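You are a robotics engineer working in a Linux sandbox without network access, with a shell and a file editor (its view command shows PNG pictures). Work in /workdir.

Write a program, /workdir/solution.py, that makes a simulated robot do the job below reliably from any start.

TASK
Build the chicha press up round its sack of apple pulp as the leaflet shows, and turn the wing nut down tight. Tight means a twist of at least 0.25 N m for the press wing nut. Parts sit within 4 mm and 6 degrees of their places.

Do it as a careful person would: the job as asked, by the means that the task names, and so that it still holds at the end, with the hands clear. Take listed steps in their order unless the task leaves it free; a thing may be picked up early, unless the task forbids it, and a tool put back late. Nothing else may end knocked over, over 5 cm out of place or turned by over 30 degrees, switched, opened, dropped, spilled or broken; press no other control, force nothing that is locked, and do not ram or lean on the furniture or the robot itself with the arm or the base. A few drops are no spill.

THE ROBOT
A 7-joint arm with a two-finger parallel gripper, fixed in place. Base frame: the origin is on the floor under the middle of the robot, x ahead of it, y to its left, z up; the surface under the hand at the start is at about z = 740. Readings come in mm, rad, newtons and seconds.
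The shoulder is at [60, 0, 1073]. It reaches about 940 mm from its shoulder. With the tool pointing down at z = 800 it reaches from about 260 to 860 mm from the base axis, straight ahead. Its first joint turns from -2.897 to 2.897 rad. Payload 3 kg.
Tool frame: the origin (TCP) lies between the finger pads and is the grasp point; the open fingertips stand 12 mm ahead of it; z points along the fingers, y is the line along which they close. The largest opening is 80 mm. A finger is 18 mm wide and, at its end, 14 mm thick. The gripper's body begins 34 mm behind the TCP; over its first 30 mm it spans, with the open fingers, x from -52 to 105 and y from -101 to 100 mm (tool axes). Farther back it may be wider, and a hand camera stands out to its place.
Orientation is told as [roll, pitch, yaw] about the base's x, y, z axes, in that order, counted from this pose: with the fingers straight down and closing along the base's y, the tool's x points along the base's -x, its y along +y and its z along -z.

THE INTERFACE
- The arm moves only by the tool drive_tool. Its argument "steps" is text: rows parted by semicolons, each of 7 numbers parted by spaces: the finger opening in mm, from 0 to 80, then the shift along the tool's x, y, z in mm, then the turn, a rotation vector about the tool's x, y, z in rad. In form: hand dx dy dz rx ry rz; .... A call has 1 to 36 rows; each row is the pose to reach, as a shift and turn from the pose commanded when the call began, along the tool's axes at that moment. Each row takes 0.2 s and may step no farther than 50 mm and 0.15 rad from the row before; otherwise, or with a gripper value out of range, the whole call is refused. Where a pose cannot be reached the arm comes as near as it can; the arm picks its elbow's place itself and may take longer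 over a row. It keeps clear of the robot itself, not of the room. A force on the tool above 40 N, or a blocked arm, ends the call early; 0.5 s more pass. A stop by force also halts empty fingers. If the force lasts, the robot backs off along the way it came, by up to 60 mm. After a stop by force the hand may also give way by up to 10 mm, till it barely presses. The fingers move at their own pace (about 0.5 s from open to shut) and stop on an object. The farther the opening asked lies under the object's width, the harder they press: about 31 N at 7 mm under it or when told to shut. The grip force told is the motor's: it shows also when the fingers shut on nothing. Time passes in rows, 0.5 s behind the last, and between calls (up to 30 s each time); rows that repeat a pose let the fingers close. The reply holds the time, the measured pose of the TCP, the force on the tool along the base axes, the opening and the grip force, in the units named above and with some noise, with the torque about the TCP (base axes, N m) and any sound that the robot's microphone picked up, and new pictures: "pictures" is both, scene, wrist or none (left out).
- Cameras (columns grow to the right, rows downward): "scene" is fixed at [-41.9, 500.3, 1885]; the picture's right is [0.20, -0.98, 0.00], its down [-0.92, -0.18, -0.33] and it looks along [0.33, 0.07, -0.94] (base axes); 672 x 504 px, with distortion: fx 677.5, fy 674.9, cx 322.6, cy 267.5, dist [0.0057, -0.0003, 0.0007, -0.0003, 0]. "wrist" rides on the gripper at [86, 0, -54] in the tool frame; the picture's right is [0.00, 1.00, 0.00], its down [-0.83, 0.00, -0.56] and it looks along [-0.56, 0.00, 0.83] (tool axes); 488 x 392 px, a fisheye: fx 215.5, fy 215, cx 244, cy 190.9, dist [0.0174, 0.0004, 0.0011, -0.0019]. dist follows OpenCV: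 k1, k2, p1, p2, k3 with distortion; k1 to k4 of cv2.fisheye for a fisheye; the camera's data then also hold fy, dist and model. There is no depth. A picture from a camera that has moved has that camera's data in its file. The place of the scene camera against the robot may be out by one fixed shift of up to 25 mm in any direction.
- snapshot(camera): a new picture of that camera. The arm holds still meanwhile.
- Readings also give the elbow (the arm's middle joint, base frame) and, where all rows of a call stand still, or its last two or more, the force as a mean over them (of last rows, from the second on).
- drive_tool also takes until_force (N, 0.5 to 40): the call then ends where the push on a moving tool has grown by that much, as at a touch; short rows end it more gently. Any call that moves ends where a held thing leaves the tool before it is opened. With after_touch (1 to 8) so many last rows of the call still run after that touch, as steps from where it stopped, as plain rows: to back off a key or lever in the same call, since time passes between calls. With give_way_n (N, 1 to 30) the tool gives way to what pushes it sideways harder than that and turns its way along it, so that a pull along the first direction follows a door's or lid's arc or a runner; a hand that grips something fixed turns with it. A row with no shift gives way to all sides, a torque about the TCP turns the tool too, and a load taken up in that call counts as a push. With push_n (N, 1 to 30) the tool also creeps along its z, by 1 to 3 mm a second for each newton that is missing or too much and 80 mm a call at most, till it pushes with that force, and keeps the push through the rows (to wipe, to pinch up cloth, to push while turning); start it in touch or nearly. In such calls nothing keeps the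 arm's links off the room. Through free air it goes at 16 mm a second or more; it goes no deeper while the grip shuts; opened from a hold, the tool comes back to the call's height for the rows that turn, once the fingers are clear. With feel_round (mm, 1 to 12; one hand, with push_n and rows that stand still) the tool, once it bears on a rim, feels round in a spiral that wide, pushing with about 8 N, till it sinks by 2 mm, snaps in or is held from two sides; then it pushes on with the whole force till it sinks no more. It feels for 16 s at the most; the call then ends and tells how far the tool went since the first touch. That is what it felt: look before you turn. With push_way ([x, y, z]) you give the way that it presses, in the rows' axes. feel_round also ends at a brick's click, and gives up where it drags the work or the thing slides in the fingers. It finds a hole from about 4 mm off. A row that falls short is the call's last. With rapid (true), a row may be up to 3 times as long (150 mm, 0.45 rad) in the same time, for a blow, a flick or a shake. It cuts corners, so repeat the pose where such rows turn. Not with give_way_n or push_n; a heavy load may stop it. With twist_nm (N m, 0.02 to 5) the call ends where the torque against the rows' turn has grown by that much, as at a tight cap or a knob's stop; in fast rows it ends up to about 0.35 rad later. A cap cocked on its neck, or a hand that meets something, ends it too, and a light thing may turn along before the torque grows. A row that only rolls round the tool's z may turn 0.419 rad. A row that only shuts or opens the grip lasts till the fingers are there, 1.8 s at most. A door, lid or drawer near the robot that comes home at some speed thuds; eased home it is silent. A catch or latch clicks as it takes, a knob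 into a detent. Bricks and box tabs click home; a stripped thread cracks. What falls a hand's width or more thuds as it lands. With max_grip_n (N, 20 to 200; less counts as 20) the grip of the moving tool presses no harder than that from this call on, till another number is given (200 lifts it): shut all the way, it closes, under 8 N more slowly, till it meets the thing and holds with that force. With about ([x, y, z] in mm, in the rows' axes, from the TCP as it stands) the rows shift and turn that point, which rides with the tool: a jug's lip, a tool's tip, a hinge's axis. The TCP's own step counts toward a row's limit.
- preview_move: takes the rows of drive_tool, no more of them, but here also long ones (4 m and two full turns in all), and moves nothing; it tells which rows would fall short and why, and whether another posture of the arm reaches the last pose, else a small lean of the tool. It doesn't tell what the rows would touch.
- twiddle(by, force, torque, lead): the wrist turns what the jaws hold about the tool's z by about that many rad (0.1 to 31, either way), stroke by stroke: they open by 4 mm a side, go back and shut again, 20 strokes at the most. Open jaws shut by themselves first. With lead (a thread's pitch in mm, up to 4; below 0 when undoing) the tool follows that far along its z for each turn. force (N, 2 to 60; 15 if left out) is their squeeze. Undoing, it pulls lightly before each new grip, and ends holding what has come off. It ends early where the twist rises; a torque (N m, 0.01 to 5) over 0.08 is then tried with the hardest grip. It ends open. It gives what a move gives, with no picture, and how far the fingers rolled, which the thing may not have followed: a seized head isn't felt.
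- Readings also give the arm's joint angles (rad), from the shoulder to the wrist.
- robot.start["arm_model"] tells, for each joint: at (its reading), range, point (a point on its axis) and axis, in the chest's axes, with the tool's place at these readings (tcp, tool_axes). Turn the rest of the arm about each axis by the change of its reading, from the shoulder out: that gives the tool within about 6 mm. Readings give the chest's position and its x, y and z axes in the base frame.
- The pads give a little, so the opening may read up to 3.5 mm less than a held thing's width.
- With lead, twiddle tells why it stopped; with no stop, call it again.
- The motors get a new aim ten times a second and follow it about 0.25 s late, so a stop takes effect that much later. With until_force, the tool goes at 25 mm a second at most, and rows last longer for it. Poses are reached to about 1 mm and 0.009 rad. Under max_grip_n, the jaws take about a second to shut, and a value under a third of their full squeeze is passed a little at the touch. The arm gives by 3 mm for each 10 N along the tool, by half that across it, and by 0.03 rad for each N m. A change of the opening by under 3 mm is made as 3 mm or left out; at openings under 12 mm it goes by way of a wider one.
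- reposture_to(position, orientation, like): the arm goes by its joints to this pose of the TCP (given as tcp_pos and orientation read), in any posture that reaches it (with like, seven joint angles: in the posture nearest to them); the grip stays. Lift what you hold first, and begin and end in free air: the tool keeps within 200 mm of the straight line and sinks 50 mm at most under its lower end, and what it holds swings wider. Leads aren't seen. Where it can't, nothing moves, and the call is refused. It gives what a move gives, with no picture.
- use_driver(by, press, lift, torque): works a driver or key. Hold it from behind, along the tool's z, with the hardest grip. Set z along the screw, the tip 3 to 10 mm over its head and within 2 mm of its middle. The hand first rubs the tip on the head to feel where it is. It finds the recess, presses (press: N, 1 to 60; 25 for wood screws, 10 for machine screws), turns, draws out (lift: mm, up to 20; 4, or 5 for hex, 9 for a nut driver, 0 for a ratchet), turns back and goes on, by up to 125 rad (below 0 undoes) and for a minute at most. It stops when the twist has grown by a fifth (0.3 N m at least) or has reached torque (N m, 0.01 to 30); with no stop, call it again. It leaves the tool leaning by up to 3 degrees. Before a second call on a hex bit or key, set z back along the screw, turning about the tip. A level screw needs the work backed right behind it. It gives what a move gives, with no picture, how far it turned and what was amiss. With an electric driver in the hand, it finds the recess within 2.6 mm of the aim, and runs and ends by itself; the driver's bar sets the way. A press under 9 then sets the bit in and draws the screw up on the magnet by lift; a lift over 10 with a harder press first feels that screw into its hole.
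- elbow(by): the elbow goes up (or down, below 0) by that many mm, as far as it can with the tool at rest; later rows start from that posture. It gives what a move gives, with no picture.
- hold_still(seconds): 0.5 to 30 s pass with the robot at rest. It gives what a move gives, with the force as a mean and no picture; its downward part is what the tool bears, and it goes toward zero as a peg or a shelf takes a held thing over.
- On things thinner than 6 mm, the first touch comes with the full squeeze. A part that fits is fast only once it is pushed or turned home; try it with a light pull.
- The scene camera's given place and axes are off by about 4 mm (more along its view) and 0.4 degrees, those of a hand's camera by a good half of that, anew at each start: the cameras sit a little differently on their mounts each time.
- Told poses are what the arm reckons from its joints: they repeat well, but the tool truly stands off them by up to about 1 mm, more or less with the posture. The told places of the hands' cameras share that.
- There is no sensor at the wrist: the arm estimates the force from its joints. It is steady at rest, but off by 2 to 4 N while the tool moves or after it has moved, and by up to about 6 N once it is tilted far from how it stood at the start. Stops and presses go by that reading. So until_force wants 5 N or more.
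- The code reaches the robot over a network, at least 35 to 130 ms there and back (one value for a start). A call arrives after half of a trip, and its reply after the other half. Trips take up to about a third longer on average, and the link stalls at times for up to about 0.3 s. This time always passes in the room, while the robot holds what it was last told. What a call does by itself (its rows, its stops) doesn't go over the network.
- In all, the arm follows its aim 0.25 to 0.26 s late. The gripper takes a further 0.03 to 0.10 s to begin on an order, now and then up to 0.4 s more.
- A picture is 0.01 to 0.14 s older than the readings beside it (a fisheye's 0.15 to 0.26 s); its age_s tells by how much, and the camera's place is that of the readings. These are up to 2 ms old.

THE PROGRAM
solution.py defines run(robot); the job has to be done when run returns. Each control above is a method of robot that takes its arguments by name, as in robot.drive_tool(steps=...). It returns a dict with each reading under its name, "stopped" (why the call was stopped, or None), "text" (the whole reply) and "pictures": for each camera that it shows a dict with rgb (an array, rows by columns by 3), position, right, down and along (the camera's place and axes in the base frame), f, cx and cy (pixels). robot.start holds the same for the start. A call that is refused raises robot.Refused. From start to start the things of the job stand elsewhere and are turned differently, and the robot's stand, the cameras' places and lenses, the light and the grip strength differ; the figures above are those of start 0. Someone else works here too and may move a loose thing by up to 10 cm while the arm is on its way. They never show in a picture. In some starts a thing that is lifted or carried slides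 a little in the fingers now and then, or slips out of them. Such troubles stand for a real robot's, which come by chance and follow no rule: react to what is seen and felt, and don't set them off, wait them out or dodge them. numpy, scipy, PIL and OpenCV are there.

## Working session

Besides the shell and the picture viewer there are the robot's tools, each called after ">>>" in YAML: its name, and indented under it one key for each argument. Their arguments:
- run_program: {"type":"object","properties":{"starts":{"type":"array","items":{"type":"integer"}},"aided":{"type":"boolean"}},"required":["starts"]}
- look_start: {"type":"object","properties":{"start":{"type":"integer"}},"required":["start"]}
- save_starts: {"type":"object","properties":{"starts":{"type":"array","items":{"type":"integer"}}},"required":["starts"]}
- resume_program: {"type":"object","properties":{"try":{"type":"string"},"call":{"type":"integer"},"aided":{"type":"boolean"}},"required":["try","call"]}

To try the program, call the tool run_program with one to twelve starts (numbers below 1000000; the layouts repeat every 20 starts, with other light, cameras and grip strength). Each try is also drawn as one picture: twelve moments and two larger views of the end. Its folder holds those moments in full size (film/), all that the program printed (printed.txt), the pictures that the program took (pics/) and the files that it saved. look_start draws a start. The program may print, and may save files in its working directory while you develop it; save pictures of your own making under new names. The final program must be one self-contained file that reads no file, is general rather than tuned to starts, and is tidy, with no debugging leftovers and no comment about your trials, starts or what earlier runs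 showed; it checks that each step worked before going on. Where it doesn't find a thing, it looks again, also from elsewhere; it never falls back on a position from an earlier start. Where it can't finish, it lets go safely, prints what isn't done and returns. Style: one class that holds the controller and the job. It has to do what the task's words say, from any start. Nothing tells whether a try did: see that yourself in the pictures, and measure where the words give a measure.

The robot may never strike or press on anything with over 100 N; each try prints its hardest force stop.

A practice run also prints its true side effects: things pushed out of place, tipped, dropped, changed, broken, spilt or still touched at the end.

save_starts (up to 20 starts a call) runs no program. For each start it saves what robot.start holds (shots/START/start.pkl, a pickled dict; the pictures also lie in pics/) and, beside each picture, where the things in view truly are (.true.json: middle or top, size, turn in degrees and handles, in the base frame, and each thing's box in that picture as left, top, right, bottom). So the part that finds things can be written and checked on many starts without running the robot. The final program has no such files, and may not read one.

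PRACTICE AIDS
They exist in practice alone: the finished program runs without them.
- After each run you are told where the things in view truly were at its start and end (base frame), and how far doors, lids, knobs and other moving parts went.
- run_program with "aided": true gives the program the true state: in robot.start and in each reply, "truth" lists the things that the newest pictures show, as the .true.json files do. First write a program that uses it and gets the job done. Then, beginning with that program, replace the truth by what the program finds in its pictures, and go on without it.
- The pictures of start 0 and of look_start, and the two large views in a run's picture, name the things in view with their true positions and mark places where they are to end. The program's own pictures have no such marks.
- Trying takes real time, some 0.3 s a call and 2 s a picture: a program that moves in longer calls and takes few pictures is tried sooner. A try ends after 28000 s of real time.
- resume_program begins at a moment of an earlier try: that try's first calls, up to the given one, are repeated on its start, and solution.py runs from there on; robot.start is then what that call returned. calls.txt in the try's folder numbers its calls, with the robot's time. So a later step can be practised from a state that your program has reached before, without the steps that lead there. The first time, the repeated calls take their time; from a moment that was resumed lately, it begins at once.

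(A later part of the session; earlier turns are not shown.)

```bash
cd /workdir && cat src/30_search.py src/45_survey.py
```

```text
    # ------------------------------------------------------------------ finding things

    def spot_press(self, views, cells):
        """The likeliest of these places for the red pan with its sack, and how well it fits."""
        cells = cells[self.colour_share(views, cells + SACK_TOP * Z, WOOD) > 0.3]
        if not len(cells):
            return 0.0, None
        ring = turn(np.outer(np.arange(16) * np.pi / 8, Z)) @ X
        pan, sack, beyond = (self.colour_share(views, cells[:, None] + radius * ring + height * Z, colour).mean(1)
                             for radius, height, colour in ((92, 62, RED), (36, SACK_TOP, WOOD), (118, 68, RED)))
        scores = (pan - beyond) * sack
        return scores.max(), cells[scores > scores.max() - 0.03].mean(0)

    def find_press(self, views, guess):
        score, origin = self.spot_press(views, self.grid(guess, 200, 6) + TABLE * Z)
        if score < 0.25:
            return None
        views = self.nearest_views(views, origin + SACK_TOP * Z, 8)
        press = self.thing('press', (np.eye(3), origin))
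        spins = turn(np.outer(np.radians(np.arange(0, 360, 1.5)), Z))
        feet = np.array([turn(a * Z) @ (r, y, h) for a, h in zip(np.radians([60, 180, 300, 0]), (6, 6, 6, 48))
                         for r in (112, 120) for y in (-8, 8)])
        for reaches in ((6, 4, 3), (3, 2, 1.5)):
            self.fit(press, views, FLAT * [1, 1, 0, 0, 0, 0], reaches)
            scores = self.rate_poses('press', spins, np.tile(press.pose[1], (len(spins), 1)), views, 600)
            scores += 0.3 * self.colour_share(views, feet @ spins.transpose(0, 2, 1) + press.pose[1], RED).mean(1)
            press.pose = spins[scores.argmax()], press.pose[1]
        self.fit(press, views, FLAT, (2, 1.5))
        return press if self.match(press, views).edges > 0.3 else None

    def loose_colour(self, views, colour, centre, radius, heights, step=5):
        """Points above the table that show a colour which no known thing accounts for."""
        cells = self.grid(centre, radius, step) + TABLE * Z
        found = []
        for height in heights:
            points = cells + height * Z
            points = points[self.colour_share(views, points, colour, fresh=True) > 0.65]
            if colour == BROWN:
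                points = points[self.colour_share(views, points + (110 - height) * Z, BROWN) < 0.6]
            found.append(points)
        return np.vstack(found)

    def colour_rating(self, kind, axes, origins, views):
        skin = self.shapes[kind].skin[:12]
        points = (skin[:, :3] - 2.5 * skin[:, 3:]) @ axes.transpose(0, 2, 1) + origins[:, None]
        return self.colour_share(views, points, self.shapes[kind].colour).mean(1)

    def resting_poses(self, kind, rest, views, centre, radius):
        """Many poses in which a thing might rest on the table in this way."""
        form = self.shapes[kind]
        heights = form.cloud @ rest[2]
        spins = turn(np.outer(np.arange(0, form.period if rest[2, 2] > 0.5 else 2 * np.pi, 9 / form.span), Z)) @ rest
        if form.colour is None:
            spins = turn(np.outer(np.radians(np.arange(-15, 16, 2.5)), Z)) @ self.press.pose[0]
            cells = self.grid(centre, radius, 9) + TABLE * Z
            cells = cells[(cells - self.press.pose[1]) @ self.press.pose[0][:, 0] < -100]
        elif form.colour == NEUTRAL:
            cells = self.grid(centre, radius, 4 + form.span // 60) + TABLE * Z
        else:
            cells = self.loose_colour(views, form.colour, centre, radius, [form.middle @ rest[2] - heights.min()])
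        origins = (cells[:, None] - spins @ form.middle).reshape(-1, 3)
        origins[:, 2] = TABLE - heights.min()
        return np.tile(spins, (len(cells), 1, 1)), origins

    def edge_votes(self, view, colour):
        """A picture that is 1 on edges beside this colour, 0 on the edges of known things, and -1 elsewhere."""
        soft = cv2.GaussianBlur((np.log(view.rgb + 12.0) * 80 - 195).astype(np.uint8), (0, 0), 0.7)
        edges = cv2.dilate(cv2.Canny(soft, 22, 44, L2gradient=True), cv2.getStructuringElement(cv2.MORPH_CROSS, (3, 3)))
        beside = cv2.dilate((view.colours == colour).astype(np.uint8), np.ones((5, 5)))
        known = view.blind.copy()
        for thing in self.things:
            points, pixels, normals, _ = self.visible_edges(view, thing)
            half = normals[:, ::-1] * [-1, 1] * 5 * view.focal[0] / np.linalg.norm(points - view.position, axis=1)[:, None]
            for start, end in zip(*np.rint([pixels - half, pixels + half]).astype(int).tolist()):
                cv2.line(known, start, end, 1, 3)
        return np.where(known, 0, np.where(edges * beside, 1, -1)).astype(np.int8)

    def loose_edges(self, views, colour, centre, radius):
        """Points and tangents of the edges in space that most views agree on, and no known thing accounts for."""
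        cells = self.grid(centre, radius, 2.5)
        over_press = cells[self.from_press(cells) < 140]
        points = np.vstack([(cells if height < 90 else over_press) + (TABLE + height) * Z
                            for height in np.arange(3, SPINDLE_TOP + 20, 2.5)]).astype(np.float32)
        votes, planes = np.zeros((len(views), len(points)), np.int8), []
        for view, vote in zip(views, votes):
            picture = self.edge_votes(view, colour)
            for batch in np.array_split(np.arange(len(points)), 20):
                index = self.pixel_index(view, self.project(view, points[batch]))
                vote[batch] = picture[index] * (np.linalg.norm(points[batch] - view.position, axis=1) < view.depth[index] + 2)
        kept = ((votes > 0).sum(0) >= 3) & (votes.sum(0) >= 2)
        points, votes = points[kept], votes[:, kept]
        for view, vote in zip(views, votes):
            pixels = self.project(view, points)
            flow = view.flow[self.pixel_index(view, pixels)].astype(float)
            angle = np.arctan2(flow[:, 1], flow[:, 0]) / 2
            ahead = self.rays(view, pixels + np.c_[-np.sin(angle), np.cos(angle)])
            planes.append(unit(np.cross(ahead, self.rays(view, pixels))) * (vote[:, None] > 0))
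        spreads, axes = np.linalg.eigh(np.einsum('vni,vnj->nij', planes, planes))
        kept = (spreads[:, 0] < 0.008 * ((votes > 0).sum(0) - 2)) & (spreads[:, 1] > 0.06)
        return np.repeat(np.hstack([points, axes[:, :, 0]])[kept], votes.sum(0)[kept] - 1, 0)

    def strewn_poses(self, kind, views, centre, radius):
        """Many poses of any turn that have one of a thing's edges on a loose edge in space."""
        form = self.shapes[kind]
        anchors = self.loose_edges(views, form.colour, centre, radius)
        count = 40000 if len(anchors) else 0
        anchors, edges = self.random.choice(anchors, count), self.random.choice(form.edges[form.edges[:, 12] == 0], count)
        along = anchors[:, 3:] * self.random.choice((-1, 1), (count, 1))
        across = unit(np.cross(along, self.random.normal(size=(count, 3))))
        own = np.stack([edges[:, 3:6], edges[:, 6:9], np.cross(edges[:, 3:6], edges[:, 6:9])], 1)
        axes = np.stack([along, across, np.cross(along, across)], 2) @ own
        origins = anchors[:, :3] - np.einsum('nij,nj->ni', axes, edges[:, :3])
        above = (axes[:, 2] @ form.skin[:60, :3].T).min(1) + origins[:, 2] > TABLE - 4
        return axes[above], origins[above]

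    def improve(self, kind, axes, origins, views, slack, count):
        """Breeds the best of many poses; gives the best distinct ones."""
        form = self.shapes[kind]
        coloured = form.colour not in (None, NEUTRAL)

        def rate(samples):
            scores = self.rate_poses(kind, axes, origins, views, samples)
            return scores + 0.5 * self.colour_rating(kind, axes, origins, views) if coloured else scores

        def distinct(scores, number):
            marks = np.hstack([origins + axes @ form.middle, abs(axes[:, :, form.long_axis]) * 0.6 * form.span])
            chosen, scores = [], scores.copy()
            while len(chosen) < number and np.isfinite(scores.max()):
                chosen.append(scores.argmax())
                scores[np.linalg.norm(marks - marks[chosen[-1]], axis=1) < 12] = -np.inf
            return chosen

        first = self.colour_rating(kind, axes, origins, views) if coloured and not slack.all() else rate(14)
        best = np.argsort(-first)[:2500]
        axes, origins = axes[best], origins[best]
        scores = rate(36)
        mask = (slack > 0) * np.repeat([1, 1.5 / form.span], 3)
        rounds = ((4, 50), (3, 35), (2.5, 25), (2, 20), (1.5, 15)) if slack.all() else ((2.5, 25), (1.5, 17))
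        for spread, number in rounds:
            best = distinct(scores, number + 2 * count)
            noise = self.random.normal(size=(len(best), 24, 6)) * mask
            if slack.all():
                lengthwise = self.random.normal(size=(len(best), 8, 2, 1)) * [[4], [0.15]]
                noise[:, -8:] = 0.2 * noise[:, -8:] + (lengthwise * axes[best][:, None, None, :, form.long_axis]).reshape(-1, 8, 6)
            noise[:, 0] = 0
            axes = turn(spread * noise[..., 3:].reshape(-1, 3)) @ np.repeat(axes[best], 24, 0)
            origins = (origins[best][:, None] + spread * noise[..., :3]).reshape(-1, 3)
            scores = rate(60)
        return [(axes[k], origins[k]) for k in distinct(scores, 2 * count + 3)]

    def overlaps(self, thing):
        """Whether a thing would lie inside another or in the table."""
        points = thing.shape.skin[:200, :3] @ thing.pose[0].T + thing.pose[1]
        inside = points[:, 2] < TABLE - 4
        for other in self.things:
            if other is not thing and np.linalg.norm(other.pose[1] - thing.pose[1]) < other.shape.size + thing.shape.size:
                local = (points - other.pose[1]) @ other.pose[0]
                inside |= np.min([gap_to(s, local) for s in other.shape.solids], 0) < (1 if other.kind == thing.kind else -2)
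        return inside.mean() > 0.12

    def shows_through(self, thing, views):
        """How plainly the edges of known things show where this one, if it were real, would hide them."""
        total = weight = 0.0
        for view, other in itertools.product(views, self.things):
            points, pixels, normals, weights = self.visible_edges(view, other)
            total += (weights * self.hidden(view, points, [thing])) @ self.edge_match(view, pixels, normals)
            weight += weights @ self.hidden(view, points, [thing])
        return total / (weight + 8)

    def rating(self, thing, views):
        """How sure it is that a thing is where it is thought to be: above 0.4 where it is."""
        match = self.match(thing, views)
        return match.edges * (min(1, match.colour / 0.7) if thing.shape.colour is not None else 1)

    def finds(self, kind, views, centre, radius, rest):
        """Things of a kind that seem to rest in this way, or to lie anyhow where rest is None."""
        slack = FREE if rest is None else FLAT
        axes, origins = (self.strewn_poses(kind, views, centre, radius) if rest is None else
                         self.resting_poses(kind, rest, views, centre, radius))
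        for pose in self.improve(kind, axes, origins, views, slack, self.missing(kind)) if len(axes) else ():
            thing = self.thing(kind, pose)
            near = self.nearest_views(views, self.middle(thing), 6)
            if near and not self.overlaps(thing):
                self.fit(thing, near, slack, (3, 2, 1.5))
                if self.rating(thing, near) > 0.25:
                    self.refit(thing, near)
                    thing.score = self.rating(thing, near)
                    yield thing

    def search(self, kind, views, centre, radius, rests, guesses=(), sure=0.4):
        """Adds the missing things of a kind that show in one of these rests, or as guessed; the surest come first."""
        if not self.missing(kind):
            return
        self.shade(views)
        finds = [thing for rest in rests for thing in self.finds(kind, views, centre, radius, rest)]
        for thing in sorted(finds + [t for t in guesses if t.kind == kind], key=lambda thing: -thing.score):
            near = self.nearest_views(views, self.middle(thing), 6)
            if self.missing(kind) and thing.score * self.exposure(thing, near) > sure and self.is_real(thing, near):
                self.things.append(thing)
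                if not self.lies_flat(thing):
                    thing.score = self.hunt(thing, near, FREE)

    def exposure(self, thing, views):
        """1 where enough of a thing's edges are in view to trust its rating, down to 0 where none are."""
        return min(1, self.match(thing, views).amount / (0.9 * len(thing.shape.edges)))

    def is_real(self, thing, views):
        """Whether a thing has room, rests on something, and hides what lies behind it."""
        gap = min(self.clearance(thing.shape, thing.pose, self.cloud([thing])), self.points_on(thing)[:, 2].min() - TABLE)
        return gap < 7 and not self.overlaps(thing) and self.shows_through(thing, views) < thing.score - 0.12

    def refit(self, thing, views):
        """Fits a thing with all its freedoms; one that rests flat on the table is kept flat."""
        if thing.kind in ('leaflet', 'rack'):
            return self.fit(thing, views, FLAT, (3, 2, 1.5))
        starts, tries = [thing.pose], []
        if thing.kind == 'stave':
            starts.append(shifted(thing.pose, 11 * Z))
        if thing.shape.mirror:
            starts.append(compose(thing.pose, (turn(np.pi * Y), 2 * thing.shape.mirror * Z)))
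        for pose in starts:
            thing.pose = pose
            self.fit(thing, views, FREE, (3, 2, 1.5))
            self.lay_down(thing, views)
            doubt = 0.04 * self.overturned(thing) + 0.2 * self.overlaps(thing)
            tries.append((self.rating(thing, views) - doubt, -len(tries), thing.pose))
        thing.pose = max(tries)[2]

    def lay_down(self, thing, views):
        """Sets a thing flat on the table where it nearly is so."""
        axes, origin = thing.pose
        up = np.round(axes[2]) * (abs(axes[2]) > np.cos(0.08))
        bottom = (thing.shape.cloud @ up).min()
        if up.any() and abs(self.middle(thing)[2] - thing.shape.middle @ up + bottom - TABLE) < 4.5:
            thing.pose = turn(np.cross(axes @ up, Z)) @ axes, np.r_[origin[:2], TABLE - bottom]
            self.fit(thing, views, FLAT, (2, 1.5))

    @staticmethod
    def middle(thing):
        return thing.pose[0] @ thing.shape.middle + thing.pose[1]

    def missing(self, kind):
        return max(0, STOCK[kind] - sum(t.kind == kind for t in self.things))

    # ------------------------------------------------------------------ looking round

    def vantage(self, point, spin, height=LOOKOUT):
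        """A tool pose with a point in the camera's view, at this height above the table or as near it as there is room."""
        facing, cloud = turn((heading(point - self.shoulder) + spin) * Z), self.cloud()
        for level in TABLE + np.r_[np.arange(height, LOOKOUT, 25), LOOKOUT]:
            ahead = self.lens[1][0] - 0.45 * (level - self.lens[1][2] - point[2])
            pose = facing @ DOWN, np.r_[point[:2], level] + ahead * facing[:, 0]
            pose = self.within_reach(self.to_polar(pose, -spin), 300, 670)
            if min(self.room(pose, 80, cloud)) > 20:
                break
        return pose

    def visit(self, poses):
        """Views from these poses, or from as near to them as the arm gets."""
        views = []
        for pose in poses:
            with contextlib.suppress(Trouble):
                self.travel(pose, 80)
            views.append(self.look())
        return views

    def circle(self, point, count, height=LOOKOUT):
        """Views of a point from all sides."""
        spins = np.linspace(-1.6, 3.1, count) + self.random.uniform(-0.2, 0.2)
        return self.visit([self.vantage(point, spin, height) for spin in (spins if self.joints[6] > -0.8 else spins[::-1])])

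    def locate_press(self):
        """Finds the press, and gives the views that show it."""
        pictures = self.robot.start['pictures']
        views = [self.make_view(pictures['wrist'], self.tool), self.make_view(pictures['scene'])]
        self.balance_white(views[:1], self.tool[1])
        cells = self.grid(self.shoulder, 900, 10) + TABLE * Z
        hints = sorted((self.spot_press([view], cells) for view in views), key=lambda hint: -hint[0])
        ring = [np.r_[self.shoulder[:2], TABLE] + turn(azimuth * Z) @ X * 500 for azimuth in (0, 0.7, 1.4, -0.7, -1.4)]
        for point in [point for score, point in hints if score > 0] + ring:
            views = self.visit([self.vantage(point, 0)])
            self.balance_white(views, point)
            score, point = self.spot_press(views, self.grid(point, 400, 8) + TABLE * Z)
            if score > 0.25:
                views += self.circle(point + 80 * Z, 6)
                self.balance_white(views, point)
                self.press = self.find_press(views, point)
                if self.press:
                    self.things.append(self.press)
                    return views
        raise Failure('the press was not found')

    def round_press(self):
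        """Points just above the table, on a way round the press."""
        spots = [(-120, 230), (-120, 430), (130, 430), (150, 230), (190, 0), (150, -230), (130, -430), (-120, -430), (-120, -230)]
        return np.c_[spots, np.full(len(spots), 30)] @ self.press.pose[0].T + self.press.pose[1]

    def tour(self, twist):
        return self.visit([self.vantage(point, twist * (-1) ** k) for k, point in enumerate(self.round_press())])

    def take_stock(self, views):
        """Finds what lies on the table, with a closer look wherever these views leave doubt."""
        self.review(views)
        for upright, kind in itertools.product((True, False), STOCK):
            rests = self.shapes[kind].rests
            self.search(kind, views, self.press.pose[1], 600, rests[:1] if upright else rests[1:])
        for thing in [t for t in self.loose_parts() if t.score < 0.6 or not self.lies_flat(t) or self.overturned(t)]:
            if thing.doubtful and self.knows(thing):
                self.inspect(self.middle(thing))
        for point in [*self.unexplained(views), *self.random.permutation(self.round_press())[:3]]:
            if any(self.missing(kind) for kind in self.grasps):
                self.inspect(point, 170)
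        self.seen_on_table += [self.middle(t)[:2] for t in self.things if t.kind != 'leaflet']

    def inspect(self, point, radius=130):
        """Takes a close look at a place, and settles what lies there."""
        def is_near(thing):
            return np.linalg.norm((self.middle(thing) - point)[:2]) < 65
        views, guesses = self.circle(point, 4, 150), []
        for thing in filter(is_near, self.loose_parts()):
            self.refit(thing, views)
            thing.score, thing.doubtful = self.rating(thing, views), False
            if thing.score < 0.65 and self.from_press(self.middle(thing)) > 100:
                guesses.append(thing)
                self.forget(thing)
        self.review(views)
        known = len(self.things)
        for _, kind in itertools.product(range(2), self.grasps):
            self.search(kind, views, point, radius, [*self.shapes[kind].rests, None], guesses, 0.48)
        for thing in self.things[known:]:
            thing.doubtful = not is_near(thing)

    def unexplained(self, views):
        """The middles of the largest patches that have the colour of a missing part."""
        self.shade(views)
        colours = {self.shapes[kind].colour for kind in self.grasps if self.missing(kind)} - {NEUTRAL}
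        points = np.vstack([np.zeros((0, 3))] + [self.loose_colour(views, colour, self.press.pose[1], 600, (8, 20, 40), 8)
                                                 for colour in colours])
        points = points[self.from_edge(points) > -30]
        patches = []
        while len(points) and len(patches) < 4:
            members = max(cKDTree(points).query_ball_point(points, 45), key=len)
            if len(members) < 8:
                break
            patches.append(points[members].mean(0))
            points = points[np.linalg.norm(points - patches[-1], axis=1) > 90]
        return patches

    def from_edge(self, points):
        """How far points lie inside the work area."""
        return (WORK_AREA - abs((points - self.press.pose[1]) @ self.press.pose[0])[..., :2]).min(-1)

    def review(self, views):
        """Forgets the loose parts that these views show to be gone; gives where they were."""
        gone = []
        for thing in self.loose_parts():
            near = [v for v in self.nearest_views(views, self.middle(thing), 4)
                    if np.linalg.norm(v.position - self.middle(thing)) < 450]
            if near and self.is_gone(thing, near):
                gone.append(self.middle(thing))
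                self.forget(thing)
        return gone

    def is_gone(self, thing, views):
        if self.match(thing, views).amount < 0.15 * len(thing.shape.edges) or self.rating(thing, views) > 0.25:
            return False
        trial = self.thing(thing.kind, thing.pose)
        self.things, things = [t for t in self.things if t is not thing], self.things
        self.fit(trial, views, FLAT / 4, (3, 2))
        gone, self.things = self.rating(trial, views) < 0.25, things
        return gone

    def knows(self, thing):
        return any(t is thing for t in self.things)

    def forget(self, thing):
        self.things = [t for t in self.things if t is not thing]

    def loose_parts(self, kind=None):
        return [t for t in self.things if t.kind in ([kind] if kind else self.grasps)
                and not t.place and not (self.held and t is self.held.part)]

    @staticmethod
    def overturned(thing):
        return bool(thing.shape.mirror) and thing.pose[0][2, 2] < 0

    def lies_flat(self, thing):
        heights = thing.shape.cloud @ thing.pose[0][2] + thing.pose[1][2]
        return abs(thing.pose[0][2]).max() > 0.9999 and abs(heights.min() - TABLE) < 0.5
```

```bash
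cd /workdir && cat src/40_plan.py
```

```text
    # ------------------------------------------------------------------ planning

    def lay_out(self):
        """Where the parts go, in the leaflet's order."""
        def place(kind, angle, at, outward, way, leeway, drops=(0,)):
            facing = self.press.pose[0] @ turn(angle * Z)
            return Place(kind, [(facing, self.press.pose[1] + facing @ at)], way, leeway, facing @ outward, drops)
        halves = -np.pi / 2, np.pi / 2
        wings = heading(self.press.pose[1] - self.shoulder) - heading(self.press.pose[0][:, 0]) + 1.2
        return [
            *(place('stave', k * np.pi / 5 + np.pi / 2, (0, -POCKET_RADIUS, POCKET_FLOOR + STAVE_LENGTH / 2), -Y,
                    [(50, 42), (3, 40), (0, 28)], 18, (0, *np.arange(7, 16, 1.2))) for k in (-2, -3, -4, 5, 4, -1, 0, 1, 2, 3)),
            place('hoop', 0, (0, 0, HOOP_SEAT), X, [(0, 25)], 11, (1, 3, 6, 8)),
            *(place('plate', a, (0, 0, SACK_TOP), Y, [(8, 60), (1, 52)], 6) for a in halves),
            *(place('block', a, (21, 0, NOTCH_FLOOR + 22.5), X, [(6, 20), (0, 15)], 3.5) for a in halves),
            place('washer', 0, (0, 0, WASHER_TOP - 6), X, [(0, SPINDLE_TOP - WASHER_TOP + 19)], 20),
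            place('nut', wings, (0, 0, THREAD_START), X, [(0, 19)], 4)]

    def reach_table(self, kind, options, poses, levelling=0.0):
        """The tool poses of these grasps on a part in these poses, with a first cost for each.

        With levelling, the hand is held more level by that angle, and the part turns as the fingers shut.
        """
        symmetry = self.grasps[kind][1]
        part_axes = np.concatenate([axes @ symmetry for axes, _ in poses])
        part_origins = np.repeat([origin for _, origin in poses], len(symmetry), 0)
        axes = part_axes @ np.array([g.pose[0] for g in options])[:, None]
        points = np.einsum('sij,gj->gsi', part_axes, [g.pose[1] for g in options]) + part_origins
        if levelling:
            slopes = np.clip(np.arcsin(0.999 * axes[..., 2, 1:2]), -levelling, levelling)
            axes = turn((slopes * unit(np.cross(Z, axes[..., 1]))).reshape(-1, 3)).reshape(axes.shape) @ axes
        tilt = np.arccos(np.clip(-axes[..., 2, 2], -1, 1))
        usable = (tilt < 1.15) & (abs(axes[..., 2, 1]) < 0.8)
        lowest = points[..., 2] + TIP * axes[..., 2, 2] - 9 * abs(axes[..., 2, 0]) - TABLE
        body = (axes[usable][:, 2] @ corners(hand_solids(0)[6:]).T).min(1) + points[usable][:, 2] + 2 - TABLE
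        lowest[usable] = np.minimum(lowest[usable], body)
        usable &= lowest > -15
        costs = np.full(tilt.shape, np.inf)
        costs[usable] = 4 * tilt[usable] ** 2 + np.max([self.posture(axes[usable], points[usable] + rise * Z).strain
                                                        for rise in (0, 80)], 0)
        return Record(axes=axes, points=points, costs=costs, lowest=lowest, options=options,
                      part_axes=part_axes, part_origins=part_origins)

    @staticmethod
    def above(pose, rise):
        """A tool pose raised, at first along the steepest way that open fingers come off a part."""
        closing = pose[0][:, 1]
        return shifted(pose, min(rise, 28) * unit(Z - closing[2] * closing) + max(rise - 28, 0) * Z)

    def tightness(self, pose, opening, cloud, ease=0.0):
        """The cost of the gaps that the hand keeps at a pose and on its way up from there."""
        cloud = cloud[((cloud - pose[1]) ** 2 @ (1, 1, 1) < 420 ** 2) & (cloud[:, 2] > pose[1][2] - 100)]
        least = np.inf
        for rises in ((0,), (12, 28, 50, 80)):
            swept = np.vstack([cloud + pose[1] - self.above(pose, rise)[1] for rise in rises])
            least = np.minimum(least, self.room(pose, opening, swept))
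            if least[0] < 0.75 - ease or least[1] < 2 - ease:
                return np.inf
        fingers, hand = least
        return 0.4 * max(0, 4 - fingers) + 3 * max(0, 0.75 - fingers) + 0.3 * (max(0, 9 - hand) + max(0, 5.5 - hand))

    def blindness(self, tool, part, pose):
        """The share of a part, in this pose, that other things hide from the hand camera."""
        points = part.shape.skin[:16, :3] @ pose[0].T + pose[1]
        camera = Record(position=compose(tool, self.lens)[1])
        return self.hidden(camera, points, [t for t in self.things if t is not part]).mean()

    def wariness(self, tool):
        """The cost of a tool pose near those at which something went wrong."""
        return 4 * sum(np.linalg.norm(at - tool[1]) < 40 and (axes * tool[0]).sum() > 2.97 for axes, at in self.mishaps)

    def best_stance(self, part, table, index, cloud, spreads, drops, limit, ease=0.0):
        """The cheapest way to have the hand at one grasp of a part: tool pose, part pose, opening and drop."""
        best, width = Record(cost=np.inf), table.options[index].width
        for k in np.argsort(table.costs[index]):
            tool, pose = (table.axes[index, k], table.points[index, k]), (table.part_axes[k], table.part_origins[k])
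            if table.costs[index, k] >= min(best.cost, limit):
                break
            if table.lowest[index, k] + max(drops) < 1.5 - ease:
                continue
            least = table.costs[index, k] + self.wariness(tool)
            least += 8 * self.blindness(shifted(tool, 25 * Z), part, shifted(pose, 25 * Z)) ** 2
            for rank, opening in enumerate(np.minimum(np.add(width, spreads), 80)):
                for drop in drops[::-1]:
                    cost = least + 0.8 * rank + 0.02 * drop ** 2
                    if cost < min(best.cost, limit):
                        cost += self.tightness(shifted(tool, drop * Z), opening, cloud, ease)
                    if cost < min(best.cost, limit):
                        best = Record(cost=cost, tool=tool, part=pose, opening=opening, drop=drop)
                    if cost == np.inf:
                        break
        return best

    def plans(self, part, places, levelling=0.0):
        """The cheapest way to take a part to each of these places in turn, where there is one."""
        grips = self.grasps[part.kind][0]
        pick, others = self.reach_table(part.kind, grips, [part.pose], levelling), self.cloud([part])
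        everything = np.vstack([others, self.points_on(part) - Z])
        costs, starts = np.array([g.cost for g in grips]) + pick.costs.min(1), {}
        for place in places:
            indices, best, limit = np.flatnonzero(costs < place.limit), None, place.limit
            if not len(indices):
                continue
            put = self.reach_table(part.kind, [grips[k] for k in indices], place.poses)
            for bound, row, k in sorted(zip(costs[indices] + put.costs.min(1), itertools.count(), indices)):
                if bound >= limit:
                    break
                if k not in starts:
                    starts[k] = self.best_stance(part, pick, k, everything, (26, 18) if levelling else (13, 7), (0,), 2 * AWKWARD)
                    costs[k] = grips[k].cost + starts[k].cost
                end = self.best_stance(part, put, row, others, place.spreads, place.drops, limit - costs[k])
                if costs[k] + end.cost < limit:
                    limit = costs[k] + end.cost
                    best = Record(part=part, place=place, grasp=grips[k], start=starts[k], end=end, cost=limit)
            if best:
                yield best

    def stance_with_held(self, place):
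        """How to have the held part at a place, as it now sits in the fingers; None where that can't be done."""
        part, grasp = self.held.part, Record(pose=inverse(self.held.pose), width=self.held.width)
        table = self.reach_table(part.kind, [grasp], place.poses)
        end = self.best_stance(part, table, 0, self.cloud(), place.spreads, place.drops, 2 * AWKWARD, 1.5)
        return end if np.isfinite(end.cost) else None

    def points_on(self, thing):
        return thing.shape.cloud @ thing.pose[0].T + thing.pose[1]

    def from_press(self, points):
        return np.linalg.norm((points - self.press.pose[1])[..., :2], axis=-1)

    def lying_on(self, part):
        """The loose parts that lie on this one or over it."""
        found = []
        for other in self.loose_parts():
            if other is not part and np.linalg.norm(other.pose[1] - part.pose[1]) < 200:
                local = (self.points_on(other)[:, None] - np.outer(np.arange(8, 60, 6), Z) - part.pose[1]) @ part.pose[0]
                if min(gap_to(s, local).min() for s in part.shape.solids) < -1.4 and self.middle(other)[2] > self.middle(part)[2]:
                    found.append(other)
        return found

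    def comfort(self, points, cloud):
        """How good points on the table are for taking a part there: in easy reach, and clear of tall things and nooks."""
        tall = cKDTree(cloud[cloud[:, 2] > TABLE + 60, :2]).query(points[..., :2])[0]
        radius = np.linalg.norm(points[..., :2] - self.shoulder[:2], axis=-1)
        nooks = sum(np.maximum(60 - np.linalg.norm((points - nook)[..., :2], axis=-1), 0) for nook in self.nooks)
        return 0.5 * (np.minimum(tall, 190) - nooks) - 0.4 * np.maximum(abs(radius - 525) - 60, 0)

    def open_spots(self, part):
        """A few points on the table, among those seen to bear things, where a part can be taken with ease."""
        hull = cv2.convexHull(np.array(self.seen_on_table, np.float32))
        cells = self.grid(self.press.pose[1], 600, 20)
        cells = cells[[cv2.pointPolygonTest(hull, (x, y), True) > 10 for x, y, _ in cells]]
        cloud = self.cloud([part])
        room = cKDTree(cloud[:, :2]).query(cells[:, :2])[0] - part.shape.span
        merit = (2 * np.minimum(room, 40) + self.comfort(cells, cloud)
                 - 0.03 * np.linalg.norm(cells[:, :2] - part.pose[1][:2], axis=1))
        spots = []
        while len(spots) < 3 and np.isfinite(merit).any():
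            spots.append(cells[merit.argmax()])
            merit[(np.linalg.norm(cells - spots[-1], axis=1) < 110) | (room < 10)] = -np.inf
        return spots

    @staticmethod
    def on_table(part, spot, turns):
        """Poses of a part, turned in these ways, that touch the table with its middle over a spot."""
        return [(axes, np.r_[(spot - axes @ part.shape.middle)[:2], TABLE - (part.shape.cloud @ axes[2]).min()]) for axes in turns]

    def stands(self, part):
        """Whether a part is the right way up."""
        return (part.pose[0] @ self.grasps[part.kind][1])[:, 2, 2].max() > 0.95

    def parkings(self, part, place, rests=None):
        """Ways to set a part down in the open, those first from which it is easiest to bring to its place."""
        now = abs(part.pose[0][2]).argmax()
        rests = sorted(rests or part.shape.rests, key=lambda rest: (rest[2, 2] < 0.5, abs(rest[2]).argmax() == now))
        for rest, spot in itertools.product(rests, self.open_spots(part)):
            spin = heading(spot - self.shoulder)
            if rest[2, 2] > 0.5:
                spin += heading(place.poses[0][0][:, 0]) - heading(place.poses[0][1] - self.shoulder)
            else:
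                spin -= heading(rest[:, part.shape.long_axis])
            for spins in ([spin], spin + np.arange(1, 12) * np.pi / 6):
                poses = self.on_table(part, spot, turn(np.outer(spins, Z)) @ rest)
                yield Place(part.kind, poses, [(0, 15)], 4, limit=2 * AWKWARD)

    def tippings(self, part, tilts=(20, 40, 55, 70, 90, 120, 150, 180)):
        """Ways to set a part down tilted, so that it tips over by itself; the most upright ones come first."""
        spins, spots = turn(np.outer(np.arange(8) * np.pi / 4, Z)), self.open_spots(part)[:2]
        ways = [X] if part.kind in ('hoop', 'washer') else [X, Y, -X, -Y]
        for tilt, spot in itertools.product(np.radians(tilts), spots):
            poses = self.on_table(part, spot, np.concatenate([spins @ turn(tilt * way) for way in ways]))
            yield Place(part.kind, poses, [(0, 25)], 20, spreads=(45, 25, 10), limit=2.5 * AWKWARD, tilted=True)

    def helps(self, part, pose, place):
        """Whether a part in this pose would be out of the way, fit to go to its place, or at least to be stood up."""
        if part.kind != place.kind:
            return True
        before, part.pose = part.pose, pose
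        stands = () if self.stands(part) else self.parkings(part, place, part.shape.rests[:1])
        found = any(self.plans(part, itertools.chain([place], stands)))
        part.pose = before
        return found

    def moves(self, parts, place):
        """Plans that bring one of these parts to a place, then those that bring one to where it is easier to take."""
        for part in parts:
            if part.kind == place.kind:
                yield from self.plans(part, [place])
        for levelling, part in itertools.product((0, 0.35), parts):
            for plan in self.plans(part, self.parkings(part, place), levelling):
                if self.helps(part, plan.end.part, place):
                    yield plan
        for tilts in ((20, 40, 55, 70), (90, 120, 150, 180)):
            for part, levelling in itertools.product(parts, (0, 0.35)):
                yield from self.plans(part, self.tippings(part, tilts), levelling)

    def pushes(self, part):
        """Shifts by which a part can slide, a short one and the best one each way; those that free it most come first."""
        others, centre, found = self.cloud([part]), self.middle(part), []
        least = min(6, self.clearance(part.shape, part.pose, others) - 1.5)
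        lengthwise = part.pose[0][:, part.shape.long_axis]
        for direction in turn(np.outer(heading(lengthwise) + np.arange(24) * np.pi / 12, Z)) @ X:
            shifts = np.array(list(itertools.takewhile(
                lambda shift: self.clearance(part.shape, shifted(part.pose, shift), others) > least
                and self.from_edge(centre + shift) > min(60, self.from_edge(centre)),
                np.outer(np.arange(10, 111, 10), direction))))[2:]
            if len(shifts):
                gains = 2 * self.comfort(centre + shifts, others) + 0.25 * shifts @ direction
                gains += 15 * abs(direction @ lengthwise) ** 8
                found += [(gains[k], shifts[k]) for k in {0, gains.argmax()}]
        return [shift for _, shift in sorted(found, key=lambda pair: -pair[0])]

    def shove_with(self, part, shift, cloud, angles, high, limit):
        """The push by shut fingers that are leant (two angles) and spun in this way, if it costs less than a limit."""
        body, centre, direction = self.points_on(part), self.middle(part), unit(shift)
        axes = turn(angles * (1, 1, 0)) @ turn((heading(direction) + angles[2]) * Z) @ DOWN
        bottom, backs = body[:, 2].min(), np.outer(np.arange(0, 130, 5), direction)
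        tip = centre[2] if high else bottom + np.clip(0.3 * (centre[2] - bottom), 3, 10)
        point = np.r_[centre[:2], tip + 9 * abs(axes[2, 0]) + 14.5 * abs(axes[2, 1])] - TIP * axes[:, 2]
        local = (body[::3] + backs[:, None] - point) @ axes
        gaps = np.min([gap_to(s, local).min(1) for s in hand_solids(0)[:7]], 0)
        start = axes, point - backs[np.flatnonzero(np.r_[True, gaps[1:-1] < 7])[-1] + 1]
        end = shifted(start, shift + 8 * direction)
        way = [start, end, *(self.above(start, rise) for rise in (20, 50, 80)),
               *((axes, point) for point in between(start[1], end[1], 25))]
        arm = self.posture(*map(np.array, zip(*way)))
        cost = (angles[:2] @ angles[:2] + abs(np.sin(2 * angles[2])) + 3 * high + self.wariness(start)
                + min(arm.strain.max(), 10 + max(arm.reach.max() - 700, 0) / 2))
        least = np.inf
        for pose in way:
            least = np.minimum(least, self.room(pose, 0, cloud))
            total = cost + np.maximum((3.5, 5) - least, 0) @ (3, 2)
            if total >= limit:
                return None
        return Record(cost=total, part=part, start=start, end=end, shift=shift, angles=angles, high=high)

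    def shove_for(self, part, shift):
        """Where the shut fingers start and end to push a part so far; None where there is no room for them."""
        cloud, found = self.cloud([part]), []
        cloud = cloud[np.linalg.norm((cloud - self.middle(part))[:, :2], axis=1) < 450]
        leans = [0 * X] + [tilt * turn(k * np.pi / 4 * Z) @ X for tilt in (0.25, 0.55) for k in range(8)]
        for quarter in range(4):
            best = Record(cost=40)
            for high, lean in itertools.product((0, 1), leans):
                best = self.shove_with(part, shift, cloud, lean + quarter * np.pi / 2 * Z, high, best.cost) or best
            for spread in np.geomspace(0.2, 0.03, 40 * (2 < best.cost < 40)):
                angles = best.angles + spread * self.random.normal(size=3)
                best = self.shove_with(part, shift, cloud, angles, best.high, best.cost) or best
            found.append(best)
        return min((shove for shove in found if shove.cost < 9), key=lambda shove: shove.cost, default=None)

    def plan_shove(self, part, place):
        """The push that frees a part, or else the one that gives it most room; or None."""
        first = None
        for shove in itertools.islice(filter(None, (self.shove_for(part, shift) for shift in self.pushes(part))), 6):
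            if self.helps(part, shifted(part.pose, shove.shift), place):
                return shove
            first = first or shove
        return first
```

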